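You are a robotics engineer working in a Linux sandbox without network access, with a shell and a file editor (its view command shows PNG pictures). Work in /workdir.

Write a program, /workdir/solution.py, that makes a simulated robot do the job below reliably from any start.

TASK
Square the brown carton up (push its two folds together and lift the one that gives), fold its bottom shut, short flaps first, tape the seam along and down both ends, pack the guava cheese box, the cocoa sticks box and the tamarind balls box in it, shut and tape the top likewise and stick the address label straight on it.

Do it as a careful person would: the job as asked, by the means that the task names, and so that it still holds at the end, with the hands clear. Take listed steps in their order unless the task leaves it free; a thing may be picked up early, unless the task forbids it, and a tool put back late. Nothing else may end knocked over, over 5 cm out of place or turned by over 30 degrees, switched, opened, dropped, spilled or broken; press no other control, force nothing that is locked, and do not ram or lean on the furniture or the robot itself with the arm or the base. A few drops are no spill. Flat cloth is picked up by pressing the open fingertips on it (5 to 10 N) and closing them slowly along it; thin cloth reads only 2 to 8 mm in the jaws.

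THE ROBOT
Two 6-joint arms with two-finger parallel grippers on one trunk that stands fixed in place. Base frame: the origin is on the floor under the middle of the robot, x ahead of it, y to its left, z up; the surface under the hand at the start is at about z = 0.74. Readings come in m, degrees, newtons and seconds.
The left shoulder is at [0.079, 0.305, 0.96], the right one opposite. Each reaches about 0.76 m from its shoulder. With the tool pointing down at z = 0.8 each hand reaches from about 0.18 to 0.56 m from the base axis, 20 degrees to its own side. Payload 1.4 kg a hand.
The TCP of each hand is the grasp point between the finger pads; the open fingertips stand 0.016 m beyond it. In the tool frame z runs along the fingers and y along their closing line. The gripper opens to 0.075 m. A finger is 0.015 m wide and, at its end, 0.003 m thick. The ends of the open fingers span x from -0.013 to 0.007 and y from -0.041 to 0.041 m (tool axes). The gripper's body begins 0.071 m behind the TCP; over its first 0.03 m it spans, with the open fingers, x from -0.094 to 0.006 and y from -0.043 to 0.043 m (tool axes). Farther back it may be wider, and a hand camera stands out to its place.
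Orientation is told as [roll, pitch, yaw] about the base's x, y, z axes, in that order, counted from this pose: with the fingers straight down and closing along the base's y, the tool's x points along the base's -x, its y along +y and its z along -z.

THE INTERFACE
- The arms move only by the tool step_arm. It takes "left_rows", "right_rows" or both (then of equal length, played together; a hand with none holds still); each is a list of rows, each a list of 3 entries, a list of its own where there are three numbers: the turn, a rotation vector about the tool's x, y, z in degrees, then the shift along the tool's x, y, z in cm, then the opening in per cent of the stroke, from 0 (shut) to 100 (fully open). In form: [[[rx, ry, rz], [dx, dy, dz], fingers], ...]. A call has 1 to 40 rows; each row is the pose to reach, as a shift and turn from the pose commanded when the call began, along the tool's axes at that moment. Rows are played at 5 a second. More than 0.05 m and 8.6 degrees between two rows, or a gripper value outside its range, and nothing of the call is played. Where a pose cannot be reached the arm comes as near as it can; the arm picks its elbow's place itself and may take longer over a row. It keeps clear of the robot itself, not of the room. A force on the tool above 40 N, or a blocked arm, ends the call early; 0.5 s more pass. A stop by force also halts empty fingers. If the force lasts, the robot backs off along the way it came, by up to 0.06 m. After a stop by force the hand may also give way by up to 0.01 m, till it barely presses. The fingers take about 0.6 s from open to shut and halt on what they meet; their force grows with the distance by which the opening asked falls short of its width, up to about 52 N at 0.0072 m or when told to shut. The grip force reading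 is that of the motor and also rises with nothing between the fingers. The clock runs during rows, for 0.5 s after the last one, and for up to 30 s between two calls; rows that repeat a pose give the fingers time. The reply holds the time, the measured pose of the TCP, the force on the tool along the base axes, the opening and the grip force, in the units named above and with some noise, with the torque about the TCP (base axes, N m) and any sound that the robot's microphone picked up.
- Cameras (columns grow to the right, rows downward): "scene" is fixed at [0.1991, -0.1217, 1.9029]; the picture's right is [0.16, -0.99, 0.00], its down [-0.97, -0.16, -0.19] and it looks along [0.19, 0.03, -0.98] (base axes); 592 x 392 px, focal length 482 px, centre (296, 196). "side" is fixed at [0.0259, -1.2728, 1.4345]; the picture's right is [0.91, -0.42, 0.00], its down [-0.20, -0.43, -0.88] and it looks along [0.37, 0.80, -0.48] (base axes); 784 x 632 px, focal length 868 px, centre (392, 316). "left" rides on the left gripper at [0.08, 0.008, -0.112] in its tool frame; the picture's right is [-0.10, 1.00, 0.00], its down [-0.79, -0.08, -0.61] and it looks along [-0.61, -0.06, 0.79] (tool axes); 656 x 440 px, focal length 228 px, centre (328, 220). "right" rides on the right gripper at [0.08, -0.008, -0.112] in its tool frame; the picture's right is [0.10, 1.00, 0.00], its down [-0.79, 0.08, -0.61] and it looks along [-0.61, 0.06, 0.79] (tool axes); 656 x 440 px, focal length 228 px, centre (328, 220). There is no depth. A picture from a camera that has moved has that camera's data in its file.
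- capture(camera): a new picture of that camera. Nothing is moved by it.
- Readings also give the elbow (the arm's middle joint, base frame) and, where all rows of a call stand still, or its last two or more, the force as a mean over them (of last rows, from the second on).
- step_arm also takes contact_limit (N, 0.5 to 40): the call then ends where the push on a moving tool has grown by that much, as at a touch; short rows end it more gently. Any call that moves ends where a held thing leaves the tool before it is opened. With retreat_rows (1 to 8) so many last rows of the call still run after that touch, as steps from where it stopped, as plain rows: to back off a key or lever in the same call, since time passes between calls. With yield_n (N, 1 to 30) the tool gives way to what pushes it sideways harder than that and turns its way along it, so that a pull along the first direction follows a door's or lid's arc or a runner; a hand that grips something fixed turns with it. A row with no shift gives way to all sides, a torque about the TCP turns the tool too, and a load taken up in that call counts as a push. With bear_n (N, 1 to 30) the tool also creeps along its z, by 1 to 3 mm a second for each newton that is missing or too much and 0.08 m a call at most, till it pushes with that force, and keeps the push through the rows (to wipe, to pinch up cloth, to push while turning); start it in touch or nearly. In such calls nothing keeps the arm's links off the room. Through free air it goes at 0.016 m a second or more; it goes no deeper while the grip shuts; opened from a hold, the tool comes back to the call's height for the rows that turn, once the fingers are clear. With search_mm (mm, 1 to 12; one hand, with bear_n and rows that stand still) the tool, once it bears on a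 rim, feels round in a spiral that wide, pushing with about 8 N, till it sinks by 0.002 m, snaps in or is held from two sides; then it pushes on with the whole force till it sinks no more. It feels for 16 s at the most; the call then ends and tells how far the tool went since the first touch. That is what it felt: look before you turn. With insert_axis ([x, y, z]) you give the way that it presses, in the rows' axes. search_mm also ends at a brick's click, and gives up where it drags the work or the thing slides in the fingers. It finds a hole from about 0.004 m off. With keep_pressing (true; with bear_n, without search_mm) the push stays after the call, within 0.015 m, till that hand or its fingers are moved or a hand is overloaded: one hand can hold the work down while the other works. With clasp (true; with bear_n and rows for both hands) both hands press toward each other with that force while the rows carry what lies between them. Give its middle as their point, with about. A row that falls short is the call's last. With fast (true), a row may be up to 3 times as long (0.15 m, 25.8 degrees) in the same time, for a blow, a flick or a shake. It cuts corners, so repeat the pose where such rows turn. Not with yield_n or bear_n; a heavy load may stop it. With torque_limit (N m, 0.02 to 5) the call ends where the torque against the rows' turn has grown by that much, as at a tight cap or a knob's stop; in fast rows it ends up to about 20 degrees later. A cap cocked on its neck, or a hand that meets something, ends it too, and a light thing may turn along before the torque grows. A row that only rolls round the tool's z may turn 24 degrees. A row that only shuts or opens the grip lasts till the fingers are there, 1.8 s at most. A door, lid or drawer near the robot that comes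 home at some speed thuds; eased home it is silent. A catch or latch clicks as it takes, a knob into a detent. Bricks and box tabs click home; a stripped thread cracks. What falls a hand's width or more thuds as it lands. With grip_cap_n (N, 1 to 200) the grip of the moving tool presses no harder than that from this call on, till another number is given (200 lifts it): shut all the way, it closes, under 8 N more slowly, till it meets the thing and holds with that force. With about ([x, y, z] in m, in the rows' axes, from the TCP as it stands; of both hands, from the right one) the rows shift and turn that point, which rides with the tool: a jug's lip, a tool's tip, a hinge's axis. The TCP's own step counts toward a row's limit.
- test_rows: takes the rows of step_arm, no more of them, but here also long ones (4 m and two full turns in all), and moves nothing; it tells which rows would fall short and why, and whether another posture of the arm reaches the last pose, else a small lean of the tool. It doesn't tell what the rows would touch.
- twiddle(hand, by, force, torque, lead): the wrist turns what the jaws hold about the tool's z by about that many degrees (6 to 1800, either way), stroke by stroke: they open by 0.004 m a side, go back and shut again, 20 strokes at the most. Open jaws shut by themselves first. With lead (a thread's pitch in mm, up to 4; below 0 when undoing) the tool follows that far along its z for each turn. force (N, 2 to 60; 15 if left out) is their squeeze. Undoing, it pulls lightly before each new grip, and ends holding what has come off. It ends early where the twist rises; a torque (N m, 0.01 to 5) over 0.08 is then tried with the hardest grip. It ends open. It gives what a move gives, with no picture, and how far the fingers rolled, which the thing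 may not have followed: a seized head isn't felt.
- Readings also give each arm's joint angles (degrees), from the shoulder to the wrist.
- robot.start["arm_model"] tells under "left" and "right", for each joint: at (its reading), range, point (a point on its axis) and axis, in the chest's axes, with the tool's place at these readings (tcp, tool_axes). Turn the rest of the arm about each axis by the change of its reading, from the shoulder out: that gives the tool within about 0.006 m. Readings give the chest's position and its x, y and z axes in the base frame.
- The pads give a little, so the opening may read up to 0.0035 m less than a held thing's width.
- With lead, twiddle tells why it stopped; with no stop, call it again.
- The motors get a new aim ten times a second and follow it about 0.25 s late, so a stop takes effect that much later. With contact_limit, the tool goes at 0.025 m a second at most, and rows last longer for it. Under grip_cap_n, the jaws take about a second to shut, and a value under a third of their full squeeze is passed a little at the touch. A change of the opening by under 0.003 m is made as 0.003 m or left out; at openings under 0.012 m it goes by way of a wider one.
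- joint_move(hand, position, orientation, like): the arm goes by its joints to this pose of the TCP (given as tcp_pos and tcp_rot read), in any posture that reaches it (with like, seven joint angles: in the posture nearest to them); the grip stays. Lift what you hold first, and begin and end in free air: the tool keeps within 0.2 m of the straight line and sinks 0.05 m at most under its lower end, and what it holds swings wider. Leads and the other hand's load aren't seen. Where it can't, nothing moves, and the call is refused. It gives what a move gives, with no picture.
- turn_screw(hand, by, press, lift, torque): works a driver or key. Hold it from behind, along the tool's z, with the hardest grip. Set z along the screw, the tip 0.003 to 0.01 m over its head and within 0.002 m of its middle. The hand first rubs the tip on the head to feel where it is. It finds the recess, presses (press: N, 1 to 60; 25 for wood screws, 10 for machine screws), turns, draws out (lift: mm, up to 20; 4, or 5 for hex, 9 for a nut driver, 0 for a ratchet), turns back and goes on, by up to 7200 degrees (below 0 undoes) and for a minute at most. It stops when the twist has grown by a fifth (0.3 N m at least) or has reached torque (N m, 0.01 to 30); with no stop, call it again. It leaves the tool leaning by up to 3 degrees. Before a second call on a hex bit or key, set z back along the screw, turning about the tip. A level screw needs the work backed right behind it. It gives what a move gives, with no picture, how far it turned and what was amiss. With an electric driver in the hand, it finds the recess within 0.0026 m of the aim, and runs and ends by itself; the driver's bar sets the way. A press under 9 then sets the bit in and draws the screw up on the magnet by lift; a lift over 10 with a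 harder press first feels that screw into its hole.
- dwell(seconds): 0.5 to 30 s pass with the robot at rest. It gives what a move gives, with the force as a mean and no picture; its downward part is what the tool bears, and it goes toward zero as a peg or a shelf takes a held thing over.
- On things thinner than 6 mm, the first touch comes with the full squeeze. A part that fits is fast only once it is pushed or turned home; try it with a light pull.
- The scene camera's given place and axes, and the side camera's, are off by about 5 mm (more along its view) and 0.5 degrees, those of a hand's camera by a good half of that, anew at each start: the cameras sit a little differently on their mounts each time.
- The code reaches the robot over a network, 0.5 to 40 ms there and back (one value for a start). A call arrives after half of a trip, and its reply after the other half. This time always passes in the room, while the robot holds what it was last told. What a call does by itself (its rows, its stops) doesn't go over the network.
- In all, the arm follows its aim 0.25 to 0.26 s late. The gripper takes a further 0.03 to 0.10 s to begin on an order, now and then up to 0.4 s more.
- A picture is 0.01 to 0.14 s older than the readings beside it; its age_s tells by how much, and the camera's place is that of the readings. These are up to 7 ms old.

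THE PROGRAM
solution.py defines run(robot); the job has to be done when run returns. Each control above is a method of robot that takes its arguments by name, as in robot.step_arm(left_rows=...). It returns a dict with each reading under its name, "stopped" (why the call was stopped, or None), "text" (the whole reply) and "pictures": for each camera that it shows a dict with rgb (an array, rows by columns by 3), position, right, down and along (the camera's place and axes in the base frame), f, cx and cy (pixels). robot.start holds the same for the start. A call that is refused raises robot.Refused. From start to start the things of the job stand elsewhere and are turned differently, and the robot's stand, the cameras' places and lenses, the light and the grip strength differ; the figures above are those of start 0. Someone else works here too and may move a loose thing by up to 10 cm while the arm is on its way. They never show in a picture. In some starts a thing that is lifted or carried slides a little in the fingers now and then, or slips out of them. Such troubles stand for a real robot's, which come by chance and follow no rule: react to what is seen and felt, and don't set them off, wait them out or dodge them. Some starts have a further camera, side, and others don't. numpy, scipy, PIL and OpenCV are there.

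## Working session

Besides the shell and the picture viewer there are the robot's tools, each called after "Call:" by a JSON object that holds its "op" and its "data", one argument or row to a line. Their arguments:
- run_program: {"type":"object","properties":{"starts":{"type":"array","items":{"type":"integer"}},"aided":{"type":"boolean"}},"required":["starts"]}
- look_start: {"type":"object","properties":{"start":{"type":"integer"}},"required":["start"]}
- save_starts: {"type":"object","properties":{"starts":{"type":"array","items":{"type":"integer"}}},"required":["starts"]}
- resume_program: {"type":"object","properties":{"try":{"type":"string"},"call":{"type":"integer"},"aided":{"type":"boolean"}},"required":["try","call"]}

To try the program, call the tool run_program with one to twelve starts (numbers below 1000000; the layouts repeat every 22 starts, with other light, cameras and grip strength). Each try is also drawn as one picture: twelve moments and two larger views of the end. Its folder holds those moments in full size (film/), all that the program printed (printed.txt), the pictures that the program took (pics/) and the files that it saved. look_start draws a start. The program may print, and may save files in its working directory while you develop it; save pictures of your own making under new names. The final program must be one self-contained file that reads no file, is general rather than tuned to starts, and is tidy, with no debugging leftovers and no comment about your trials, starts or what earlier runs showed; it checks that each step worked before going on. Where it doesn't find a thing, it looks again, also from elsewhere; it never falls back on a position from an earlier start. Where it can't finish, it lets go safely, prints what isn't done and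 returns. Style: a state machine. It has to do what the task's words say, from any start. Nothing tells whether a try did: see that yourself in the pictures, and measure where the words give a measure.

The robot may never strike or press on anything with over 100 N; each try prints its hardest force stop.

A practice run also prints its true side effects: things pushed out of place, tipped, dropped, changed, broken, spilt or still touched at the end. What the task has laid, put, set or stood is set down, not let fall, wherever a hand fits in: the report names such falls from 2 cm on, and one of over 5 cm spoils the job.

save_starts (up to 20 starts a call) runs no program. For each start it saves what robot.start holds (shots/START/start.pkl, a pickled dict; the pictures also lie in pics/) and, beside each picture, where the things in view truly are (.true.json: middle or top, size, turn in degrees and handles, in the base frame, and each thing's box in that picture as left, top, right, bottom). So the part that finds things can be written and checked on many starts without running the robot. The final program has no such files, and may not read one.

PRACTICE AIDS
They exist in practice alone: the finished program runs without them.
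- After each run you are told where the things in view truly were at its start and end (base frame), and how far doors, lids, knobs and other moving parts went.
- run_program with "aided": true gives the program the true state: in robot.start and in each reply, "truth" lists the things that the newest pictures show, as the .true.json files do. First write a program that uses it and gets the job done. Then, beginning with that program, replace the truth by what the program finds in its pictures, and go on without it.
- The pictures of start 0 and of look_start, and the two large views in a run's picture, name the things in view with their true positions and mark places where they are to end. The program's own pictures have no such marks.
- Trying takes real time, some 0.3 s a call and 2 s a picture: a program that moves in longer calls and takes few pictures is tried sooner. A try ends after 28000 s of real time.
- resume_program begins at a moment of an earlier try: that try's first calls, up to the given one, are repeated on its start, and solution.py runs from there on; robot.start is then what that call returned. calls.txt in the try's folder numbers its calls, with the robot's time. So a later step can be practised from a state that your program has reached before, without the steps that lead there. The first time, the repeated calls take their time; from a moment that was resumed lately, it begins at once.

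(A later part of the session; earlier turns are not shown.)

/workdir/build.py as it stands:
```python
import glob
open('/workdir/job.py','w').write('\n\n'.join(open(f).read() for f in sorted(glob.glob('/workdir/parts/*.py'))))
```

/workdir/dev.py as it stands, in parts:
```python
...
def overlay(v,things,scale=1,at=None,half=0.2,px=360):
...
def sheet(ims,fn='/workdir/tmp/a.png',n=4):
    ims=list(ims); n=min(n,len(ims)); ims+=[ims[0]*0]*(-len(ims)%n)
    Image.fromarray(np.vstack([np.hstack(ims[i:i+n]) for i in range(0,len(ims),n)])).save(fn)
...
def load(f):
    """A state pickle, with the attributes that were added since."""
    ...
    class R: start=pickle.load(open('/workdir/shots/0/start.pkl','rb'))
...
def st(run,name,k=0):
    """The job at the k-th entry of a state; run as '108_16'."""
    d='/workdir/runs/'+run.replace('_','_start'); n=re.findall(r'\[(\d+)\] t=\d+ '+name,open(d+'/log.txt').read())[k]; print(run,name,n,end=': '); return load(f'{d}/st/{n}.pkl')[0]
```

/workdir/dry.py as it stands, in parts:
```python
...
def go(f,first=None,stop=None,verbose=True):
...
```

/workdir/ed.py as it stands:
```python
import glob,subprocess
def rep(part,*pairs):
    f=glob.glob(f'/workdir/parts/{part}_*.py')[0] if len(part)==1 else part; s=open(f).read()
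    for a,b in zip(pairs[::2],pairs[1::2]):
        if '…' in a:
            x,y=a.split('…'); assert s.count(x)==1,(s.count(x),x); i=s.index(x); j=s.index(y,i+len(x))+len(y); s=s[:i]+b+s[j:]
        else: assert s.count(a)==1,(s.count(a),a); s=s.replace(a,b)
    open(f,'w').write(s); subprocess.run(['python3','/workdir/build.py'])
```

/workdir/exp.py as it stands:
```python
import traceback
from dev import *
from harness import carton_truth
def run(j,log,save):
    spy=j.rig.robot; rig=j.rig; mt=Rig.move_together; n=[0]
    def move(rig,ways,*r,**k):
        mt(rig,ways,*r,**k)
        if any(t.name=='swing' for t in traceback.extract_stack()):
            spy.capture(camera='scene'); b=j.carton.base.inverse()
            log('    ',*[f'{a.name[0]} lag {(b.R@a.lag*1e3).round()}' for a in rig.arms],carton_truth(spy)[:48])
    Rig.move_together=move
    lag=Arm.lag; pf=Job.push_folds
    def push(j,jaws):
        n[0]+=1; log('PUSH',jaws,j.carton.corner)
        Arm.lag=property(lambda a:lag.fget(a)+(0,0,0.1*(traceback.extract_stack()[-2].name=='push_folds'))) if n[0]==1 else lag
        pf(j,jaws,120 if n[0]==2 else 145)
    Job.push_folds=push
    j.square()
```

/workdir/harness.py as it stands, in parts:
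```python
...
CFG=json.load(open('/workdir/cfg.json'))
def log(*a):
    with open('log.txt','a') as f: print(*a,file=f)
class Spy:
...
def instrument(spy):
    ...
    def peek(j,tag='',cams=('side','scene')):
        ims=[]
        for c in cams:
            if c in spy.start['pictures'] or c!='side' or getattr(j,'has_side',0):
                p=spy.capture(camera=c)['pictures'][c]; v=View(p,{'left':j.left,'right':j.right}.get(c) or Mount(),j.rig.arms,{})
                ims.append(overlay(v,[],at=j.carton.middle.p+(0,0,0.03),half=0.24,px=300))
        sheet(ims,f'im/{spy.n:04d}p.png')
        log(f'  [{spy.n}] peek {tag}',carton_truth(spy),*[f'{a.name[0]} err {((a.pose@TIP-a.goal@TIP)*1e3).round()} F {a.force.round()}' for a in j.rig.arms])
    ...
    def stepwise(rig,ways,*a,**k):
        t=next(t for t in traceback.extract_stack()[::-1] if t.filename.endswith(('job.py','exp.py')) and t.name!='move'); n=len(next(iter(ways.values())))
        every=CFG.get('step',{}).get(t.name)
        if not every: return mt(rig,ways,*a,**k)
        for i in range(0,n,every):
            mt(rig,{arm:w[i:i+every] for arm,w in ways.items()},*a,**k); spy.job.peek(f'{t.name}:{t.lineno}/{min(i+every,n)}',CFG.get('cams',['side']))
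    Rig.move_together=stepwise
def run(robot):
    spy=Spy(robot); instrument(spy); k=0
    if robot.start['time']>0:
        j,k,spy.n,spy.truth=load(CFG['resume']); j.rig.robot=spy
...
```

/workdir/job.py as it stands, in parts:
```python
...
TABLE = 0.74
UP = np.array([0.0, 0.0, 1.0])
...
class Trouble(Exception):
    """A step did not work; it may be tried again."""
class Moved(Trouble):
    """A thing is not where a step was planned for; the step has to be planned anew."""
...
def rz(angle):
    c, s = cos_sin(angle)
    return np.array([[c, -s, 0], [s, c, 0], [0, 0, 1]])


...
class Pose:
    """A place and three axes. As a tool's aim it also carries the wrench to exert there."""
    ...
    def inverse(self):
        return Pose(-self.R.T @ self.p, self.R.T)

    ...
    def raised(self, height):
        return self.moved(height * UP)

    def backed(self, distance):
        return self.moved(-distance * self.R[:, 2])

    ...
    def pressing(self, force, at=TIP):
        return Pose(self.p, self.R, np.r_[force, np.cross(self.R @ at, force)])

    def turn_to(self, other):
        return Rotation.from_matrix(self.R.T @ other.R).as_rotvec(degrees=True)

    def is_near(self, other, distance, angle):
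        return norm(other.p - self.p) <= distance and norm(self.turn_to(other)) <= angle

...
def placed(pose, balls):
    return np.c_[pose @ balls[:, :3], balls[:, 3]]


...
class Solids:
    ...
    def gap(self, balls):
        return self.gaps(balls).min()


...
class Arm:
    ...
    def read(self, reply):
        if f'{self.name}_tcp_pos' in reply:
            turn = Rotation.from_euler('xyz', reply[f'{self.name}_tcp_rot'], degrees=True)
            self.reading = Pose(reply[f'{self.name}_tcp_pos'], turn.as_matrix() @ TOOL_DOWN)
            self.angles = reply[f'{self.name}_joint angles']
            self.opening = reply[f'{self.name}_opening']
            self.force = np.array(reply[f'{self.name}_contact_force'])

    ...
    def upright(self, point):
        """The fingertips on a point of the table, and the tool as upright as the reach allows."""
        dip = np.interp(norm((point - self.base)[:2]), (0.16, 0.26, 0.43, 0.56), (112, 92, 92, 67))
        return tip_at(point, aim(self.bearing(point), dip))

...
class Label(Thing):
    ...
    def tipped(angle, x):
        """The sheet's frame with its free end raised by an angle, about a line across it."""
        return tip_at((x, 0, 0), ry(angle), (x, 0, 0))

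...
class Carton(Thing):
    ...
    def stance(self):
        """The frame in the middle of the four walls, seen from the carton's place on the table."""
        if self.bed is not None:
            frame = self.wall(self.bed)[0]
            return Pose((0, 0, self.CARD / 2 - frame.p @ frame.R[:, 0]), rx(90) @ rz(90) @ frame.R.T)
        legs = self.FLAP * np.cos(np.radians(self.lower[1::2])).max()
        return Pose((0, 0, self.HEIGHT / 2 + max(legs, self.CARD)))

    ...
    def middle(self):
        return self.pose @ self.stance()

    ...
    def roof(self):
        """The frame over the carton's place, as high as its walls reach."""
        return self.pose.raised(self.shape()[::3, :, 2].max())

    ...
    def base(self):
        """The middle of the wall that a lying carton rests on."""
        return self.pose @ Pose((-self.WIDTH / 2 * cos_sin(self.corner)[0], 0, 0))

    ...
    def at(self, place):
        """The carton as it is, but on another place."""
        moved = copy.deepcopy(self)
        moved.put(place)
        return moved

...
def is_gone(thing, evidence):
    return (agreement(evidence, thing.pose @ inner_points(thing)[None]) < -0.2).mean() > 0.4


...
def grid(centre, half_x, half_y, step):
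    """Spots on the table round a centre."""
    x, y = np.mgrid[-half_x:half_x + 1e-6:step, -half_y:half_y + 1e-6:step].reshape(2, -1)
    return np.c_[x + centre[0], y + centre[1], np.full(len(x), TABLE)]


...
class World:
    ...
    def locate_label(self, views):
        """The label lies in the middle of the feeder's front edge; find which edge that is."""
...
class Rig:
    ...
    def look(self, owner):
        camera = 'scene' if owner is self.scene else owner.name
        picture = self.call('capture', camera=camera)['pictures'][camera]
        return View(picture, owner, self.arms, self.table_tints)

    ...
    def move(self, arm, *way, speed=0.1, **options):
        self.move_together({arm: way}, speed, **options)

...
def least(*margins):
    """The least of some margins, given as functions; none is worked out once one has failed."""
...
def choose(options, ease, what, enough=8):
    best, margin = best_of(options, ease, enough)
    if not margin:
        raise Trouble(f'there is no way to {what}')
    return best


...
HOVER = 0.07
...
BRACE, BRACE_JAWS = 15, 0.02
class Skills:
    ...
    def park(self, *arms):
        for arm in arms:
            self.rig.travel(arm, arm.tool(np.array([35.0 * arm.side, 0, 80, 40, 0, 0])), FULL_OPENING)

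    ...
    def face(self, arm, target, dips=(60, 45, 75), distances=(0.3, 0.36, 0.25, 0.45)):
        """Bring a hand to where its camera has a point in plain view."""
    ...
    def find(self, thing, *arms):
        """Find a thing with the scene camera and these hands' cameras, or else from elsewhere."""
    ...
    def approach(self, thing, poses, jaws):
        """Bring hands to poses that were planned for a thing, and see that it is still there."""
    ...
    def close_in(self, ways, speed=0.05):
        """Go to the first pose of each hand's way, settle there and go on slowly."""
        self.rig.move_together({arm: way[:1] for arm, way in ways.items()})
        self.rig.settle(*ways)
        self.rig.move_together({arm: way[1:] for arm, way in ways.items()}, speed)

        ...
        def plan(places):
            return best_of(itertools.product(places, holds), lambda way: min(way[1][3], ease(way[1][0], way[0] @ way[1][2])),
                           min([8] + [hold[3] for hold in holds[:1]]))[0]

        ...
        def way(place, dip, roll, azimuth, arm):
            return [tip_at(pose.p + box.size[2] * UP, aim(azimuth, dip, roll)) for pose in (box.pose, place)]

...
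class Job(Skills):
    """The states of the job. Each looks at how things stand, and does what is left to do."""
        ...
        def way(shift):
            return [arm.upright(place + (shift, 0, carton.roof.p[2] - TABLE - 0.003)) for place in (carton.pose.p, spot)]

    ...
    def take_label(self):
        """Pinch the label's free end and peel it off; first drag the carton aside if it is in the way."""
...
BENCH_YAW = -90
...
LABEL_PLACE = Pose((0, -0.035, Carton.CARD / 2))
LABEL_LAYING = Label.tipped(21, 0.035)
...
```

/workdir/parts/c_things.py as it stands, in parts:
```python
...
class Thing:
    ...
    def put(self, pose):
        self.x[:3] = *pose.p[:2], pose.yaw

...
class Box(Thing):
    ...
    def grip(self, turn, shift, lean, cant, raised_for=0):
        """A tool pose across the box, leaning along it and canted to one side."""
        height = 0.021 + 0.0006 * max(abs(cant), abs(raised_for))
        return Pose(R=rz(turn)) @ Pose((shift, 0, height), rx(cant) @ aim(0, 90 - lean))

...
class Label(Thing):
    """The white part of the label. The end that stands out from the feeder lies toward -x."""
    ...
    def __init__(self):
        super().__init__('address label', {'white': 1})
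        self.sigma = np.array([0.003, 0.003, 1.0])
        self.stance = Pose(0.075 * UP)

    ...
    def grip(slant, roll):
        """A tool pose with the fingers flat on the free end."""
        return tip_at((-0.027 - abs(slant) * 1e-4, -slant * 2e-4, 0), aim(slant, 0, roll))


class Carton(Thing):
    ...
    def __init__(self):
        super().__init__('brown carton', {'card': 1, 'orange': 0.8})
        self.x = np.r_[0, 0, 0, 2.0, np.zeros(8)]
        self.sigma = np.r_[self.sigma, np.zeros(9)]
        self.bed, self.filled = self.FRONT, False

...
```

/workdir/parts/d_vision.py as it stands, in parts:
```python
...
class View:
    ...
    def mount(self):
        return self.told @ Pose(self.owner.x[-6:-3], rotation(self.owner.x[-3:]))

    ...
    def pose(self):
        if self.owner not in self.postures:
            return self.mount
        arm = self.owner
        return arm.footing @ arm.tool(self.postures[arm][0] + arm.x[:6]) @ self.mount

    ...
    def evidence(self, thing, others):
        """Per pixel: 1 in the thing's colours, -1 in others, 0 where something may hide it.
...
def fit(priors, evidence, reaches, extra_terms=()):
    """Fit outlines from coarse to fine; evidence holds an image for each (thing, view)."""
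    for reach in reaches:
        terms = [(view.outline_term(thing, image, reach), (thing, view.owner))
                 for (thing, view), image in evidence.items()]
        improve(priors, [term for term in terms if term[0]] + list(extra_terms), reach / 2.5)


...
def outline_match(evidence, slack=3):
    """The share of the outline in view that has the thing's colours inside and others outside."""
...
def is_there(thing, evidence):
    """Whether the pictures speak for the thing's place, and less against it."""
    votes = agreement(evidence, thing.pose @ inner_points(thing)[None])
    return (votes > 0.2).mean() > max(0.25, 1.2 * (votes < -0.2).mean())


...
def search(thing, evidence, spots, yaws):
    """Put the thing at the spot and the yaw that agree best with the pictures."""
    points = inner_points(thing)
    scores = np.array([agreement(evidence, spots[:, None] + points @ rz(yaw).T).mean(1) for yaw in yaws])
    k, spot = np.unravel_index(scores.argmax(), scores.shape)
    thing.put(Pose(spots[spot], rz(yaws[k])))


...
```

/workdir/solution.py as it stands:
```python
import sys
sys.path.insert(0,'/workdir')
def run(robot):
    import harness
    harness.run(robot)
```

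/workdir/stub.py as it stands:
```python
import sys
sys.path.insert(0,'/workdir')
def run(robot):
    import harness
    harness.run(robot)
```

View /workdir/tmp/a.png

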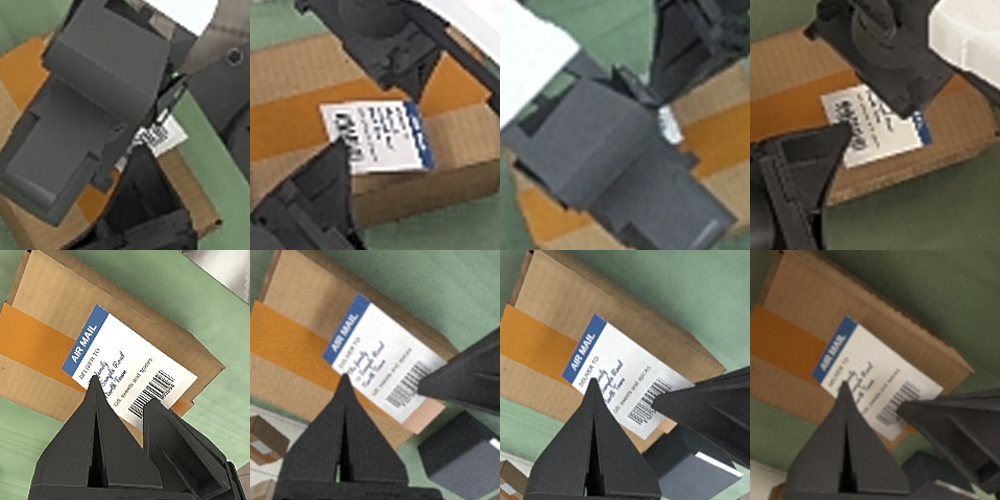

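```bash
cd /workdir && sed -n '/^class Thing/,/^class Box/p' parts/c_things.py | grep -v '^$'; sed -n '/^class View/,/def evidence/p' parts/d_vision.py | grep -v '^$' | head -48; cat > _t.py <<'E'
from dev import *
import glob,re
ims=[]
for d in sorted(glob.glob('runs/1[01]?_start*')):
    try: s=open(d+'/log.txt').read()
    except: continue
    m=re.search(r'\[(\d+)\] t=\d+ stick the label on\n +\[(\d+)\] brown',s)
    if not m: continue
    try:
        j=load(f'{d}/st/{m[1]}.pkl')[0]
        w,t,views,truth=pickle.load(open(f"{d}/im/{int(m[2]):04d}.pkl",'rb'))
    except Exception as e: print(d,e); continue
    held=views[1].pose@views[1].mount.inverse()@j.left.grip.inverse()
    seen=Label(); seen.put(held); seen.stance=seen.pose.inverse()@held; seen.sigma=seen.sigma*4
    ev={(seen,views[2]):views[2].evidence(seen,[])}
    fit({seen:seen.x.copy()},ev,(20,12,8,5,3,2))
    dl=held.inverse()@seen.pose@seen.stance
    print(d,is_there(seen,ev),round(outline_match(ev),2),(dl.p*1e3).round(),held.turn_to(seen.pose@seen.stance).round(1),'yaw',round(seen.x[2],1),truth['address label']['yaw']+90,'carton',round(w.carton.x[2],1),truth['brown carton']['yaw'])
    ims.append(overlay(views[2],[seen],at=held.p,half=0.07,px=200))
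sheet(ims[-6:],'tmp/a.png')
E
python3 _t.py
```

```text
class Thing:
    """A thing on the table, made of cuboids. x begins with its place and yaw."""
    period, thinnest = 180, 0.01
    def __init__(self, name, colours, parts=None):
        self.name, self.colours, self.parts = name, colours, parts
        self.x = np.zeros(3)
        self.sigma = np.array([0.03, 0.03, 15.0])
        self.on_table = self.handled = False
        self.home = None
    @property
    def pose(self):
        return Pose((self.x[0], self.x[1], TABLE), rz(self.x[2]))
    def put(self, pose):
        self.x[:3] = *pose.p[:2], pose.yaw
    def shape(self):
        return self.parts
    def blocks(self):
        return self.pose @ self.shape()
    def bulk(self):
        """The cuboids that the arms keep clear of."""
        return self.blocks()
class Box(Thing):
class View:
    """One picture, sorted into colours, with the camera's pose and the arms' bulk at that time."""
    def __init__(self, picture, owner, arms, table_tints):
        self.rgb, self.owner = np.asarray(picture['rgb']), owner
        self.size = self.rgb.shape[:2]
        self.focal, self.centre = picture['f'], np.array([picture['cx'], picture['cy']]) - 0.5
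        axes = np.column_stack([picture['right'], picture['down'], picture['along']])
        self.told = Pose(picture['position'], Rotation.from_matrix(axes).as_matrix())
        self.postures = {arm: (arm.joints(arm.footing.inverse() @ arm.pose) - arm.x[:6], arm.opening)
                         for arm in arms}
        if owner in arms:
            self.told = owner.reading.inverse() @ self.told
        self.colour = self.sort_colours(table_tints.setdefault(owner, []))
        self.robot = None
        self.mask_robot()
    @property
    def mount(self):
        return self.told @ Pose(self.owner.x[-6:-3], rotation(self.owner.x[-3:]))
    @property
    def pose(self):
        if self.owner not in self.postures:
            return self.mount
        arm = self.owner
        return arm.footing @ arm.tool(self.postures[arm][0] + arm.x[:6]) @ self.mount
    def project(self, points, pose=None):
        """The pixels of points, and their depths."""
        local = (pose or self.pose).inverse() @ points
        depth = local[..., 2]
        return self.centre + self.focal * local[..., :2] / np.maximum(depth, 0.01)[..., None], depth
    def on_table(self, pixels):
        """Where the rays of pixels meet the table's plane."""
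        pose = self.pose
        rays = np.c_[(pixels - self.centre) / self.focal, np.ones(len(pixels))] @ pose.R.T
        return pose.p + rays * (TABLE - pose.p[2]) / np.minimum(rays[:, 2:], -1e-3)
    def sort_colours(self, known_tints):
        logs = np.log(cv2.GaussianBlur(self.rgb.astype(np.float32), (0, 0), 0.7) + 4)
        tint = logs[..., [0, 2, 1]] - logs[..., 1:2] * (1, 1, 0)
        rows, columns = np.mgrid[:self.size[0]:4, :self.size[1]:4].reshape(2, -1)
        sample, spots = tint[rows, columns], self.on_table(np.c_[columns, rows])
        green = ((np.abs(spots[:, :2] - (0.45, -0.2)) < (0.14, 0.45)).all(1)
                 & (sample[:, 0] < 0.01) & (sample[:, :2].sum(1) < -0.18))
        if green.sum() > 150:
            known_tints.append(np.median(sample[green], 0))
        if not known_tints:
            return np.full(self.size, COLOURS.index('blue'))
        tint -= np.median(known_tints, 0)
        kinds = [(k, shade) for k, shades in enumerate(TINTS.values()) for shade in shades]
        distances = [(tint[..., 0] - u) ** 2 + 0.6 * (tint[..., 1] - v) ** 2 for _, (u, v) in kinds]
runs/104_start6 True 0.57 [1. 3. 0.] [ 0.6 -0.  -1.5] yaw -90.2 -89.0 carton -89.1 91.0
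runs/108_start15 True 0.47 [ 1. -1.  0.] [ 0.  -0.  -0.1] yaw -89.3 -88.0 carton -89.4 91.0
runs/108_start19 True 0.6 [1. 1. 1.] [ 0.2  0.  -0.6] yaw -89.5 -88.0 carton -89.0 91.0
runs/108_start20 True 0.5 [0. 1. 0.] [ 0.1 -0.  -0.3] yaw -87.8 -87.0 carton -88.1 92.0
runs/119_start22 True 0.55 [ 1. -5.  1.] [ 0.2 -0.  -0.6] yaw -90.4 -90.0 carton -90.2 90.0
runs/119_start23 True 0.61 [ 3. -7.  1.] [ 0.4  0.  -1.1] yaw -89.4 -88.0 carton -88.2 93.0
runs/119_start26 True 0.56 [1. 2. 0.] [ 0.2  0.  -0.6] yaw -89.0 -88.0 carton -88.7 91.0
runs/119_start31 True 0.48 [0. 2. 0.] [ 0.2 -0.  -0.6] yaw -89.9 -88.0 carton -89.7 91.0
```

```bash
cd /workdir && cat > _t.py <<'E'
from ed import rep
rep('c','weight, jaws, thinnest = 0, 0.03, 0.0002','weight, jaws, thinnest = 0, 0.03, -math.inf')
rep('e','''    def orient_flat_carton(self, views):''','''    @staticmethod
    def see_label(expected, view):
        """The label's frame as a picture shows it near where it is expected, or None."""
        label = Label()
        label.put(expected)
        label.stance, label.sigma = label.pose.inverse() @ expected, 4 * label.sigma
        evidence = {(label, view): view.evidence(label, [])}
        if is_gone(label, evidence):
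            search(label, evidence, grid(label.x, 0.03, 0.03, 0.005), label.x[2] + np.arange(-30, 31, 6))
        fit({label: label.x.copy()}, evidence, (30, 20, 12, 8, 5, 3, 2))
        slip = expected.inverse() @ label.pose @ label.stance
        return expected @ Pose(slip.p * (1, 1, 0), rz(slip.yaw)) if is_there(label, evidence) else None

    def orient_flat_carton(self, views):''')
rep('h','''    def take_label(self):…rig.move(right, right.goal.raised(HOVER))

    def look_over''','''    def take_label(self):
        """Pinch the label's free end and peel it off; first drag the carton aside if it is in the way."""
        rig, world, carton, label, arm = self.rig, self.world, self.carton, self.label, self.left
        aside = rz(BENCH_YAW + 6)[:, 0]

        def way_in(tilt, grip):
            pose = label.pose @ label.stance @ label.tipped(tilt, -0.015) @ grip
            return [pose.backed(0.04), pose.backed(0.03), pose]

        def ease(option):
            (shift, tilt), slant, roll = option
            moved, grip = carton.at(carton.pose.moved(shift * aside)), label.grip(slant, roll)
            obstacles = world.obstacles([label, carton], also=[moved])
            return (1 if shift else 2.5) * least(
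                lambda: rig.ease(arm, way_in(tilt, grip), obstacles, label.jaws),
                lambda: rig.ease(arm, [moved.rim @ LABEL_PLACE @ LABEL_LAYING @ grip], obstacles, 0.015),
                lambda: 1000 * world.obstacles([carton], TABLE - 0.1).gap(placed(moved.pose, moved.balls)) + 50 * (not shift))

        def drag():
            return [self.right.upright(carton.rim @ (0.05, 0, 0) + way * aside) for way in (0, shift + 0.01)]

        plans = sorted(itertools.product((0, 0.05, 0.1, 0.14), (18, 26, 34, 42)), key=lambda plan: plan[1] + 80 * plan[0])
        self.park(self.right)
        self.face(arm, label.pose @ label.stance.p, distances=(0.22, 0.28))
        if not world.locate_label(self.find(world.feeder, arm)):
            raise Trouble('the label is not on its feeder')
        (shift, tilt), slant, roll = choose(itertools.product(plans, (0, 10, -10, 20, -20, 30), (-90, 90)),
                                            ease, 'take the label', 7)
        if shift:
            self.drag(carton, self.right, drag, BRACE_JAWS, 9)
            raise Moved('the carton has been dragged aside')
        grip = label.grip(slant, roll)
        ready, *way = way_in(tilt, grip)
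        self.approach(world.feeder, {arm: ready}, label.jaws)
        self.close_in({arm: way}, 0.03)
        rig.grip(arm, 0)
        arm.load, arm.grip, label.on_table = label, grip, False
        rig.move(arm, way[-1].backed(0.03).raised(0.03), way[-1].backed(0.04).raised(0.07), speed=0.04)

    def lay_label(self):
        """Fetch the label, lay its far end on the carton, hold it there and let go."""
        rig, world, carton, left, right = self.rig, self.world, self.carton, self.left, self.right
        if not left.load:
            self.take_label()
        self.approach(carton, {left: (carton.rim @ LABEL_PLACE @ LABEL_LAYING @ left.grip).raised(0.04),
                               right: self.dab(0.03, 0)[0].raised(HOVER)}, 0)
        held = world.see_label(left.pose @ left.grip.inverse(), rig.look(right))
        if not held:
            left.load = None
            raise Trouble('the label is not in the hand')
        pose = carton.rim @ LABEL_PLACE @ LABEL_LAYING @ held.inverse() @ left.pose
        self.close_in({left: [pose.raised(0.025), pose]}, 0.03)
        self.close_in({right: self.dab(0.03, 0)}, 0.03)
        left.load = None
        rig.grip(left, 0.015)
        rig.move(left, pose.backed(0.04), pose.backed(0.07).raised(0.02), speed=0.04)
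        if not world.see_label(carton.rim @ LABEL_PLACE, rig.look(right)):
            rig.grip(left, 0)
            left.load = self.label
            raise Trouble('the label has not stayed on the carton')

    def dab(self, x, y):
        """The right hand's way down on to a point of the label."""
        pose = self.right.upright(self.carton.rim @ LABEL_PLACE @ (x, y, 0))
        return [pose.raised(0.012), pose.raised(-0.002).pressing(-8 * UP)]

    def press_label(self):
        rig, carton, arm = self.rig, self.carton, self.right
        self.park(self.left)
        rig.move(arm, arm.goal.raised(0.04))
        self.approach(carton, {arm: self.dab(0.03, 0)[0].raised(0.03)}, 0)
        for spot in itertools.product((0.03, 0, -0.03), (0, 0.02, -0.02)):
            rig.move(arm, arm.goal.raised(0.015), *self.dab(*spot), speed=0.04)
        rig.move(arm, arm.goal.raised(HOVER))
        seen = self.world.see_label(carton.rim @ LABEL_PLACE, rig.look(arm))
        if not seen or not seen.is_near(carton.rim @ LABEL_PLACE, 0.02, 8):
            raise Trouble('the label is not seen straight on the carton')

    def look_over''','''          ('take the label', Job.take_label),
          ('stick the label on', Job.stick_label)]''','''          ('lay the label on', Job.lay_label),
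          ('press the label down', Job.press_label)]''')
E
python3 _t.py; grep -n "label" dry.py; ./R 119_start29 769 "lay the label on"
```

```text
19:                    if r<-1.5 and not where.startswith('take'): b=a.balls(a.joints(P)); k=O.gaps(b[3:]).argmin()+3; note(f'{a.name[0]} ball{k} '+min([(Solids(t.bulk()).gap(b[k:k+1]),t.name[:5]) for t in s.world.things[1:]+[s.world.label] if t.on_table]+[(0.001,f'x{b[k,0]:.1f}')])[1],r,0)
26:    Skills.find=lambda s,t,*a:[]; World.locate_label=World.locate=lambda *a:True; Job.measure_corner=lambda s:[s.face(a,s.carton.base.p+0.07*UP) for a in rig.arms]
45:        if what=='take the label': j.notes.append(str(r).replace(' ',''))
/workdir/runs/119_start29/st/769.pkl
```

Call:
{"op": "resume_program", "data": {
  "try": "119_start29",
  "call": 769,
  "aided": true
}}

```text
start 29: the program ran to its end; ended at 1305 s after 52 calls; force stops 0; side effects: none; picture: runs/129_start29/film.png
truly, at the start (base frame, m): brown carton middle [0.358, -0.254, 0.742], turned -71.0 degrees; guava cheese box middle [0.328, 0.146, 0.756], turned 42.0 degrees; brown carton inside top [0.315, -0.269, 0.813], turned -71.0 degrees; cocoa sticks box middle [0.367, -0.074, 0.758], turned -3.0 degrees; tamarind balls box middle [0.31, 0.012, 0.759], turned 91.0 degrees; address label middle [0.493, 0.088, 0.815], turned -68.0 degrees; brown carton back bottom flap middle [0.321, -0.414, 0.751], turned to 0.0 degrees (shut 90.0, open 0.0); brown carton back wall middle [0.403, -0.387, 0.751], turned to 178.0 degrees (shut 90.0, open 0.0); brown carton front bottom flap middle [0.276, -0.282, 0.742], turned to 0.0 degrees (shut 90.0, open 0.0); brown carton right bottom flap middle [0.336, -0.446, 0.744], turned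 to -0.0 degrees (shut 90.0, open 0.0); brown carton right wall middle [0.414, -0.42, 0.744], turned to 2.0 degrees (shut 90.0, open 0.0); brown carton left bottom flap middle [0.268, -0.247, 0.748], turned to 0.0 degrees (shut 90.0, open 0.0); brown carton left wall middle [0.346, -0.221, 0.748], turned to 2.0 degrees (shut 90.0, open 0.0); brown carton back top flap middle [0.485, -0.359, 0.751], turned to 0.0 degrees (shut 90.0, open 0.0); brown carton front top flap middle [0.439, -0.226, 0.742], turned to 0.0 degrees (shut 90.0, open 0.0); brown carton right top flap middle [0.492, -0.393, 0.744], turned to -0.0 degrees (shut 90.0, open 0.0)
truly, at the end (base frame, m): brown carton middle [0.412, -0.316, 0.792], turned 65.0 degrees; address label middle [0.493, 0.088, 0.815], turned -68.0 degrees; label feeder middle [0.528, 0.102, 0.777], turned -68.0 degrees; brown carton right wall middle [0.522, -0.249, 0.792], turned to 89.8 degrees (shut 90.0, open 0.0); brown carton right top flap middle [0.507, -0.281, 0.839], turned to 89.9 degrees (shut 90.0, open 0.0); brown carton left top flap middle [0.447, -0.41, 0.839], turned to 89.9 degrees (shut 90.0, open 0.0); brown carton back top flap middle [0.51, -0.361, 0.843], turned to 90.3 degrees (shut 90.0, open 0.0); brown carton front top flap middle [0.444, -0.331, 0.843], turned to 90.3 degrees (shut 90.0, open 0.0); brown carton left wall middle [0.432, -0.443, 0.792], turned to 89.8 degrees (shut 90.0, open 0.0); leaflet middle [0.725, -0.237, 0.873], turned -95.0 degrees; red tape gun middle [0.478, -0.603, 0.769], turned 30.0 degrees; brown carton back wall middle [0.542, -0.376, 0.792], turned to 90.2 degrees (shut 90.0, open 0.0)
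truly, parts that move: brown carton back bottom flap turns from 90 (shut) to 0 (open) degrees: 0 at the start, -1.8 to 90.3 on the way, 90 at the end; brown carton back wall turns from 90 (shut) to 0 (open) degrees: 178 at the start, 45 to 178 on the way, 90.2 at the end; brown carton front bottom flap turns from 90 (shut) to 0 (open) degrees: 0 at the start, 0 to 90.4 on the way, 90 at the end; brown carton right bottom flap turns from 90 (shut) to 0 (open) degrees: -0 at the start, -0 to 96.3 on the way, 89.7 at the end; brown carton right wall turns from 90 (shut) to 0 (open) degrees: 2 at the start, 2 to 135 on the way, 89.8 at the end; brown carton left bottom flap turns from 90 (shut) to 0 (open) degrees: 0 at the start, 0 to 93.2 on the way, 89.7 at the end; brown carton left wall turns from 90 (shut) to 0 (open) degrees: 2 at the start, 2 to 135 on the way, 89.8 at the end; brown carton back top flap turns from 90 (shut) to 0 (open) degrees: 0 at the start, -3.3 to 90.3 on the way, 90.3 at the end
```

```bash
cd /workdir && W=130 ./G
```

```text
== runs/129_start29
[769] t=1225 lay the label on
 [774] label .78 [.539 .093] 20.6 | 
 [779] brown .90 [.42 -.106] -86.9 | [.416 -.098 .792] 95.0 w89.7 b 90 90 _ 90 top 90 90 90 90
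 [786] brown .85 [.446 -.209] -101.0 | [.445 -.2 .792] 80.0 w89.7 b 90 90 _ 90 top 90 90 90 90
 again: the carton has been dragged aside
[786] t=1254 lay the label on
 [791] label .78 [.539 .094] 20.9 | 
 [796] brown .87 [.446 -.208] -101.0 | [.445 -.2 .792] 80.0 w89.7 b 90 90 _ 90 top 90 90 90 90
 [803] brown .84 [.475 -.356] -116.8 | [.477 -.346 .792] 65.0 w89.8 b 90 90 _ 90 top 90 90 90 90
 again: the carton has been dragged aside
[803] t=1283 lay the label on
 [808] label .79 [.539 .094] 20.9 | 
 [812] label .93 [.54 .092] 20.8 | 
 [817] left hand out of reach, approached as far as the arm can: row 10 (row 10: joint 4 at its end (1 is at the shoulder); short 
 TROUBLE: left hand out of reach, approached as far as the arm can: row 10 (row 10: joint 4 at its end (1 is at the shoulder); sho
 [821] peek trouble None 65.0 w89.8 b _ _ _ _ top 90 90 90 90 l err [0 0 0] F [-0 1 -2] r err [-1 -1 -3] F [0 -0 -0]
[821] t=1304 end, real 83 cpu 6
```

```bash
cd /workdir && grep -m1 TROUBLE runs/129_start29/log.txt | cut -c100-400; cat > _t.py <<'E'
from ed import rep
rep('h','''            return [self.right.upright(carton.rim @ (0.05, 0, 0) + way * aside) for way in (0, shift + 0.01)]
''','''            first = self.right.upright(carton.rim @ (0.03, 0, 0))
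            return [first, first.moved((shift + 0.01) * aside)]
''','''        aside = rz(BENCH_YAW + 6)[:, 0]
''','''        aside = self.bench.R[:, 0]
''','''            return [pose.backed(0.04), pose.backed(0.03), pose]

        def ease(option):
            (shift''','''            return [pose.backed(0.04), pose.backed(0.03), pose]

        def way_out(pose):
            return [pose.backed(0.03).raised(0.03), pose.backed(0.03).raised(0.07)]

        def ease(option):
            (shift''','''                lambda: rig.ease(arm, way_in(tilt, grip), obstacles, label.jaws),
''','''                lambda: rig.ease(arm, way_in(tilt, grip), obstacles, label.jaws),
                lambda: min(map(arm.slack, way_out(way_in(tilt, grip)[-1]))),
''','''way[-1].backed(0.03).raised(0.03), way[-1].backed(0.04).raised(0.07), speed''','''*way_out(way[-1]), speed''',
'''            return [arm.upright(place + (shift, 0, carton.roof.p[2] - TABLE - 0.003)) for place in (carton.pose.p, spot)]
''','''            middle = arm.upright((carton.pose.p + spot) / 2 + (shift, 0, carton.roof.p[2] - TABLE - 0.003))
            return [middle.moved(half * (spot - carton.pose.p)) for half in (-0.5, 0.5)]
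''')
E
python3 _t.py; grep -n "def upright" -A8 parts/b_arm.py; grep -n "def slack" -A8 parts/b_arm.py; grep -n "LOW\b" parts/b_arm.py | head -2; cat dry.py; cat D
```

```text
s end (1 is at the shoulder); short by 0.008 m and 0.0 degrees) ['lay_label:2361', 'take_label:2355', 'move:1059', 'stepwise:70', 'move_together:1054', 'play:1036']
60:    def upright(self, point):
61-        """The fingertips on a point of the table, and the tool as upright as the reach allows."""
62-        dip = np.interp(norm((point - self.base)[:2]), (0.16, 0.26, 0.43, 0.56), (112, 92, 92, 67))
63-        return tip_at(point, aim(self.bearing(point), dip))
64-
65-    def joints(self, pose):
66-        wrist = pose @ (-self.OFFSET, 0, -self.HAND) - self.base
67-        yaw = heading(wrist)
68-        R = rz(-yaw) @ pose.R
81:    def slack(self, pose):
82-        """By how many degrees the pose stays within the joints' ranges; those of a straight elbow count less."""
83-        q = self.joints(pose) - self.x[:6]
84-        return min(((q - self.LOW) * (1, 1, 0.4, 1, 1, 1)).min(), (self.HIGH - q).min())
85-
86-    def chain(self, q):
87-        """The places of shoulder, elbow and both wrist joints, the wrist's axes and the tool."""
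88-        plane = rz(q[0])
89-        wrist_axes = plane @ ry(q[1] + q[2] + q[3])
23:    LOW = np.array([-148.0, -88, 24, -88, -88, -118])
84:        return min(((q - self.LOW) * (1, 1, 0.4, 1, 1, 1)).min(), (self.HIGH - q).min())
"""Kinematic dry run from a state pickle: python3 dry.py runs/X/st/N.pkl [first state] [stop]"""
import sys,traceback
from dev import *
def fake(j):
    rig=j.rig; worst={}
    def play(s,paths,**o):
        n=len(next(iter(paths.values()))); j.clock+=n/5+0.5; j.calls+=1
        where=next(f'{t.name}:{t.lineno}' for t in traceback.extract_stack()[::-1] if t.filename.endswith('job.py') and not hasattr(Rig,t.name) and t.name not in('close_in',))
        O=s.world.obstacles([j.carton],TABLE-0.005); C=Solids(j.carton.bulk())
        def note(k,v,lim):
            if v<lim: worst[where,k]=min(round(v,1),worst.get((where,k),99))
        for i in range(n):
            B={}
            for a in s.arms:
                if a in paths:
                    P,a.jaws=paths[a][i]; o_=a.order(P)
                    note(a.name+' step',min(50-1e3*norm(o_.p-a.sent.p),8.6-norm(a.sent.turn_to(o_))),0); a.goal=P; a.sent=o_; a.reading=a.order(P.moved(0))
                    q=a.joints(o_); note(a.name+' slack',min((q-a.LOW).min(),(a.HIGH-q).min()),1); r=1e3*s.room(a,a.joints(P),O)
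                    if r<-1.5 and not where.startswith('take'): b=a.balls(a.joints(P)); k=O.gaps(b[3:]).argmin()+3; note(f'{a.name[0]} ball{k} '+min([(Solids(t.bulk()).gap(b[k:k+1]),t.name[:5]) for t in s.world.things[1:]+[s.world.label] if t.on_table]+[(0.001,f'x{b[k,0]:.1f}')])[1],r,0)
                B[a]=a.balls(a.joints(a.goal))
            note('arms',1e3*ball_gap(*B.values()),2)
        if where.startswith('roll'): s.heard.append('rip')
        if where.startswith('cut') and (a.goal@a.grip.inverse()).R[2,0]<-0.77: s.heard.append('snap')
        for a in paths: a.opening=a.jaws or j.fake_opening(a,where)
    Arm.pose=property(lambda a:a.goal.moved(0)); Rig.play=play; Rig.get_in_step=lambda s,a:None; Rig.look=lambda s,o:None; Job.peek=lambda *a,**k:None; job.log=lambda *a:None
    Skills.find=lambda s,t,*a:[]; World.locate_label=World.locate=lambda *a:True; Job.measure_corner=lambda s:[s.face(a,s.carton.base.p+0.07*UP) for a in rig.arms]
    Seat.measure=Skills.seems_moved=Skills.take_stock=Rig.call=lambda *a,**k:None; World.shows_packed=lambda *a:True; Job.measure_long_flaps=lambda s:(s.look_over(),s.carton.upper[1::2])[1]
    Skills.find=lambda s,t,*a:setattr(t,'handled',False) or []
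    j.fake_opening=lambda a,where:0.02 if a.load is j.gun else 0.045 if where.startswith('take') or a.load else 0.002
    j.clock=j.calls=0; j.notes=[]; ch=Skills.plan_haul
    def cho(*a):
        r=ch(*a)
        if r[0] and len(a[-1])>24: pl,l,h=r[0]; d=(h.start@h.pinch.pose).R[:,2]; j.notes.append(f"<{h.arm.name[0]} ti{h.tilt} dip{-np.degrees(np.arcsin(d[2])):.0f} e{h.ease:.0f},{r[1]:.0f} t{nearest(pl.yaw-j.bench.yaw,0,360):.0f} b{1e2*norm(pl.p-j.bench.p):.0f} l{l*100:.0f}>")
        return r
    if os.environ.get('HAUL'): Skills.plan_haul=cho
    for n in('slide_gun','carry_box','push_into_reach','drag_carton','drag_box','pack'):
        def wrap(n=n,f=getattr(Job,n)): setattr(Job,n,lambda s,*a:(j.notes.append({'carry_box':'b','drag_carton':'D'*(len(a)>1),'pack':'p'}.get(n,n)),f(s,*a))[1])
        wrap()
    sg=Job.slide_gun
    def sg1(s,*a):
        P=s.gun.pose; sg(s,*a); j.notes.append(f'{1e2*norm(P.p-s.gun.pose.p):.0f}cm,{P.turn_to(s.gun.pose)[2]:.0f}')
    Job.slide_gun=sg1; c0=job.choose
    def c1(o,e,what,*a):
        r=c0(o,e,what,*a)
        if what=='take the label': j.notes.append(str(r).replace(' ',''))
        return r
    job.choose=c1
    return worst
def go(f,first=None,stop=None,verbose=True):
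    j,name,n,T=load(f); worst=fake(j); names=[s[0] for s in STATES]; out=[]
    for name,fn,*args in STATES[names.index(first or name):]:
        if name==stop: break
        if os.environ.get('SKIP') and 3<=names.index(name)<names.index('pack the first box'): s=Carton.made_up(j.bench,None); j.carton.x,j.carton.bed=s.x,None; continue
        t=time.time(); c=j.clock
        try:
            for _ in range(6):
                try: fn(j,*args); break
                except Moved as e: pass
            else: raise Trouble('endless')
        except Exception as e: out.append(f'  TROUBLE {name}: {e} {[(t.name,t.lineno) for t in traceback.extract_tb(e.__traceback__)[1:-1]]}'); break
        if verbose or time.time()-t>45: out.append(f'  {name}: cpu {time.time()-t:.0f} sim {j.clock-c:.0f}')
    print(f[-6:-4],*[f'{p.p[0]:.2f},{p.p[1]:.2f},{p.yaw:.0f}' for p in(j.bench,j.squaring_place) if p],f'{j.clock:.0f}s',*filter(None,j.notes),*out,*[f'  {k} {v}' for k,v in worst.items()],sep='\n' if verbose else ' ')
    return j
if __name__=='__main__':
    fs=[a for a in sys.argv[1:] if a.endswith('.pkl')]
    for f in fs: go(f,*[a for a in sys.argv[1:] if a not in fs],verbose=len(fs)==1)
#!/bin/bash
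# D [stop] : dry run of all layouts (env LAY)
for n in ${LAY:-$(seq -w 0 21)}; do echo $n; done | OMP_NUM_THREADS=1 OPENBLAS_NUM_THREADS=1 xargs -P2 -I{} python3 -c "import dry; dry.go('syn/{}.pkl','lay out the work','$1' or None,False)" 2>&1 | sort | tr -d "'" | cut -c1-${W:-260}
```

Call:
{"op": "resume_program", "data": {
  "try": "119_start29",
  "call": 769,
  "aided": true
}}

```text
start 29: the program ran to its end; ended at 1357 s after 68 calls; force stops 0; side effects: none; picture: runs/130_start29/film.png
truly, at the start (base frame, m): brown carton middle [0.358, -0.254, 0.742], turned -71.0 degrees; guava cheese box middle [0.328, 0.146, 0.756], turned 42.0 degrees; brown carton inside top [0.315, -0.269, 0.813], turned -71.0 degrees; cocoa sticks box middle [0.367, -0.074, 0.758], turned -3.0 degrees; tamarind balls box middle [0.31, 0.012, 0.759], turned 91.0 degrees; address label middle [0.493, 0.088, 0.815], turned -68.0 degrees; brown carton back bottom flap middle [0.321, -0.414, 0.751], turned to 0.0 degrees (shut 90.0, open 0.0); brown carton back wall middle [0.403, -0.387, 0.751], turned to 178.0 degrees (shut 90.0, open 0.0); brown carton front bottom flap middle [0.276, -0.282, 0.742], turned to 0.0 degrees (shut 90.0, open 0.0); brown carton right bottom flap middle [0.336, -0.446, 0.744], turned to -0.0 degrees (shut 90.0, open 0.0); brown carton right wall middle [0.414, -0.42, 0.744], turned to 2.0 degrees (shut 90.0, open 0.0); brown carton left bottom flap middle [0.268, -0.247, 0.748], turned to 0.0 degrees (shut 90.0, open 0.0); brown carton left wall middle [0.346, -0.221, 0.748], turned to 2.0 degrees (shut 90.0, open 0.0); brown carton back top flap middle [0.485, -0.359, 0.751], turned to 0.0 degrees (shut 90.0, open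 0.0); brown carton front top flap middle [0.439, -0.226, 0.742], turned to 0.0 degrees (shut 90.0, open 0.0); brown carton right top flap middle [0.492, -0.393, 0.744], turned to -0.0 degrees (shut 90.0, open 0.0)
truly, at the end (base frame, m): brown carton middle [0.347, -0.21, 0.792], turned 94.0 degrees; brown carton inside top [0.418, -0.205, 0.748], turned 94.0 degrees; address label middle [0.382, -0.203, 0.845], turned -174.0 degrees; red tape gun middle [0.478, -0.603, 0.769], turned 30.0 degrees; brown carton left top flap middle [0.423, -0.275, 0.839], turned to 89.9 degrees (shut 90.0, open 0.0); brown carton left wall middle [0.426, -0.311, 0.792], turned to 89.7 degrees (shut 90.0, open 0.0)
truly, parts that move: brown carton back bottom flap turns from 90 (shut) to 0 (open) degrees: 0 at the start, 0 to 0 on the way, 0 at the end; brown carton back wall turns from 90 (shut) to 0 (open) degrees: 178 at the start, 90.2 to 178 on the way, 90.3 at the end; brown carton front bottom flap turns from 90 (shut) to 0 (open) degrees: 0 at the start, 0 to 90 on the way, 90 at the end; brown carton right bottom flap turns from 90 (shut) to 0 (open) degrees: -0 at the start, -0 to -0 on the way, -0 at the end; brown carton right wall turns from 90 (shut) to 0 (open) degrees: 2 at the start, 2 to 89.8 on the way, 89.7 at the end; brown carton left bottom flap turns from 90 (shut) to 0 (open) degrees: 0 at the start, 0 to 0 on the way, 0 at the end; brown carton left wall turns from 90 (shut) to 0 (open) degrees: 2 at the start, 2 to 89.8 on the way, 89.7 at the end; brown carton back top flap turns from 90 (shut) to 0 (open) degrees: 0 at the start, 0 to 90.3 on the way, 90.2 at the end
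```

```bash
cd /workdir && W=130 ./G
```

```text
== runs/130_start29
[769] t=1225 lay the label on
 [774] label .78 [.539 .094] 21.0 | 
 [779] brown .86 [.42 -.106] -86.3 | None 95.0 w89.7 b _ _ _ _ top 90 90 90 90
 [788] brown .90 [.42 -.213] -86.7 | None 94.0 w89.8 b _ _ _ _ top 90 90 90 90
 again: the carton has been dragged aside
[788] t=1256 lay the label on
 [793] label .79 [.539 .094] 20.9 | 
 [797] label .74 [.538 .093] 20.4 | 
 [808] brown .92 [.42 -.213] -88.1 | [.418 -.205 .792] 94.0 w89.8 b _ 90 _ _ top 90 90 90 90
[818] t=1303 press the label down
 [824] brown .90 [.421 -.212] -87.4 | None 94.0 w89.7 b _ _ _ _ top 90 90 90 90
Done.
[837] t=1357 end, real 162 cpu 8
```

```bash
cd /workdir && cp job.py solution.py && sed -i 's/World.shows_packed=lambda \*a:True;/World.shows_packed=lambda *a:True; World.see_label=staticmethod(lambda e,v:e.moved(0));/; s/'"'drag_carton','drag_box'"'/'"'drag_box'"'/' dry.py
```

```text
(no output)
```

Call:
{"op": "run_program", "data": {
  "starts": [25,27]
}}

```text
start 25: the program ran to its end; ended at 1244 s after 777 calls; force stops 0; side effects: none; picture: runs/131_start25/film.png
truly, at the start (base frame, m): brown carton middle [0.505, -0.149, 0.742], turned -78.0 degrees; guava cheese box middle [0.475, 0.258, 0.756], turned -82.0 degrees; brown carton inside top [0.461, -0.158, 0.813], turned -78.0 degrees; cocoa sticks box middle [0.666, 0.059, 0.758], turned -1.0 degrees; tamarind balls box middle [0.498, 0.073, 0.759], turned -19.0 degrees; address label middle [0.684, 0.173, 0.815], turned -79.0 degrees; brown carton front bottom flap middle [0.421, -0.167, 0.742], turned to 0.0 degrees (shut 90.0, open 0.0); brown carton left bottom flap middle [0.417, -0.132, 0.748], turned to 0.0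 degrees (shut 90.0, open 0.0); brown carton back bottom flap middle [0.451, -0.304, 0.751], turned to 0.0 degrees (shut 90.0, open 0.0); brown carton right bottom flap middle [0.462, -0.337, 0.744], turned to -0.0 degrees (shut 90.0, open 0.0); brown carton left wall middle [0.498, -0.114, 0.748], turned to 2.0 degrees (shut 90.0, open 0.0); brown carton back wall middle [0.535, -0.285, 0.751], turned to 178.0 degrees (shut 90.0, open 0.0); brown carton right wall middle [0.543, -0.32, 0.744], turned to 2.0 degrees (shut 90.0, open 0.0); brown carton left top flap middle [0.578, -0.097, 0.748], turned to 0.0 degrees (shut 90.0, open 0.0); brown carton front top flap middle [0.589, -0.13, 0.742], turned to 0.0 degrees (shut 90.0, open 0.0); brown carton back top flap middle [0.619, -0.267, 0.751], turned to 0.0 degrees (shut 90.0, open 0.0)
truly, at the end (base frame, m): brown carton middle [0.356, -0.111, 0.792], turned 92.0 degrees; guava cheese box middle [0.413, -0.106, 0.759], turned 0.0 degrees; brown carton inside top [0.428, -0.108, 0.748], turned 92.0 degrees; cocoa sticks box middle [0.426, -0.05, 0.765], turned 4.0 degrees; tamarind balls box middle [0.411, -0.164, 0.766], turned 1.0 degrees; address label middle [0.394, -0.106, 0.845], turned -177.0 degrees; red tape gun middle [0.509, -0.489, 0.769], turned 3.0 degrees
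truly, parts that move: brown carton front bottom flap turns from 90 (shut) to 0 (open) degrees: 0 at the start, -0.1 to 90.4 on the way, 90 at the end; brown carton left bottom flap turns from 90 (shut) to 0 (open) degrees: 0 at the start, 0 to 94.1 on the way, 89.7 at the end; brown carton back bottom flap turns from 90 (shut) to 0 (open) degrees: 0 at the start, -2.1 to 90.3 on the way, 90 at the end; brown carton right bottom flap turns from 90 (shut) to 0 (open) degrees: -0 at the start, -0 to 98.2 on the way, 89.7 at the end; brown carton left wall turns from 90 (shut) to 0 (open) degrees: 2 at the start, 2 to 135 on the way, 89.1 at the end; brown carton back wall turns from 90 (shut) to 0 (open) degrees: 178 at the start, 45 to 178 on the way, 90.9 at the end; brown carton right wall turns from 90 (shut) to 0 (open) degrees: 2 at the start, 2 to 135 on the way, 89.1 at the end; brown carton left top flap turns from 90 (shut) to 0 (open) degrees: 0 at the start, 0 to 96.5 on the way, 90 at the end
Done.

start 27: the program ran to its end; ended at 382 s after 161 calls; force stops 0; side effects: none; picture: runs/131_start27/film.png
truly, at the start (base frame, m): brown carton middle [0.435, -0.235, 0.742], turned -100.0 degrees; guava cheese box middle [0.403, 0.15, 0.756], turned -50.0 degrees; brown carton inside top [0.391, -0.227, 0.813], turned -100.0 degrees; cocoa sticks box middle [0.559, 0.014, 0.758], turned 168.0 degrees; tamarind balls box middle [0.393, 0.037, 0.759], turned 136.0 degrees; address label middle [0.562, 0.139, 0.815], turned -94.0 degrees; brown carton left bottom flap middle [0.361, -0.185, 0.748], turned to 0.0 degrees (shut 90.0, open 0.0); brown carton front bottom flap middle [0.35, -0.219, 0.742], turned to 0.0 degrees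 (shut 90.0, open 0.0); brown carton left wall middle [0.442, -0.2, 0.748], turned to 2.0 degrees (shut 90.0, open 0.0); brown carton back bottom flap middle [0.325, -0.357, 0.751], turned to 0.0 degrees (shut 90.0, open 0.0); brown carton back wall middle [0.41, -0.372, 0.751], turned to 178.0 degrees (shut 90.0, open 0.0); brown carton left top flap middle [0.523, -0.215, 0.748], turned to 0.0 degrees (shut 90.0, open 0.0); brown carton right bottom flap middle [0.322, -0.392, 0.744], turned to -0.0 degrees (shut 90.0, open 0.0); brown carton front top flap middle [0.52, -0.25, 0.742], turned to 0.0 degrees (shut 90.0, open 0.0); brown carton right wall middle [0.404, -0.407, 0.744], turned to 2.0 degrees (shut 90.0, open 0.0); brown carton back top flap middle [0.495, -0.388, 0.751], turned to 0.0 degrees (shut 90.0, open 0.0)
truly, at the end (base frame, m): brown carton middle [0.46, -0.053, 0.742], turned -108.0 degrees; guava cheese box middle [0.403, 0.15, 0.756], turned -50.0 degrees; brown carton inside top [0.417, -0.04, 0.813], turned -108.0 degrees; cocoa sticks box middle [0.335, 0.258, 0.758], turned 180.0 degrees; tamarind balls box middle [0.29, 0.137, 0.759], turned 90.0 degrees; address label middle [0.562, 0.139, 0.815], turned -94.0 degrees; red tape gun middle [0.547, -0.568, 0.769], turned -4.0 degrees
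truly, parts that move: brown carton left bottom flap turns from 90 (shut) to 0 (open) degrees: 0 at the start, 0 to 0 on the way, 0 at the end; brown carton front bottom flap turns from 90 (shut) to 0 (open) degrees: 0 at the start, 0 to 1.1 on the way, 1.1 at the end; brown carton left wall turns from 90 (shut) to 0 (open) degrees: 2 at the start, 2 to 85.3 on the way, 25.5 at the end; brown carton back bottom flap turns from 90 (shut) to 0 (open) degrees: 0 at the start, 0 to 0.1 on the way, 0.1 at the end; brown carton back wall turns from 90 (shut) to 0 (open) degrees: 178 at the start, 94.7 to 178 on the way, 154.5 at the end; brown carton left top flap turns from 90 (shut) to 0 (open) degrees: 0 at the start, 0 to 0 on the way, 0 at the end; brown carton right bottom flap turns from 90 (shut) to 0 (open) degrees: -0 at the start, -0 to -0 on the way, -0 at the end; brown carton front top flap turns from 90 (shut) to 0 (open) degrees: 0 at the start, 0 to 0.8 on the way, 0.8 at the end
While trying to square the carton up: the carton cannot be made out.
While trying to square the carton up: the carton cannot be made out.
While trying to square the carton up: the carton cannot be made out.
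While trying to square the carton up: the carton cannot be made out.
Not done: square the carton up; stand it on its top; fold the bottom shut; tape the bottom; put the tape gun down; lay the carton on its end; stand it on its bottom; pack the first box; pack the second box; pack the third box; fold the top shut; tape the top; put the tape gun back; lay the label on; press the label down
```

```bash
cd /workdir && cp stub.py solution.py && python3 - <<'E'
from ed import rep
rep('./harness.py','''        if not every: return mt(rig,ways,*a,**k)
''','''        if not every:
            mt(rig,ways,*a,**k)
            if t.name=='swing':
                b=spy.job.carton.base.inverse(); log('     swing',*[f'{a.name[0]} lag {(b.R@a.lag*1e3).round()}' for a in rig.arms])
                if CFG.get('swing'): spy.job.peek('',('side','scene','left','right'))
            return
''')
E
echo '{"fails":0,"stop":"stand it on its top","swing":1}' > cfg.json
```

```text
(no output)
```

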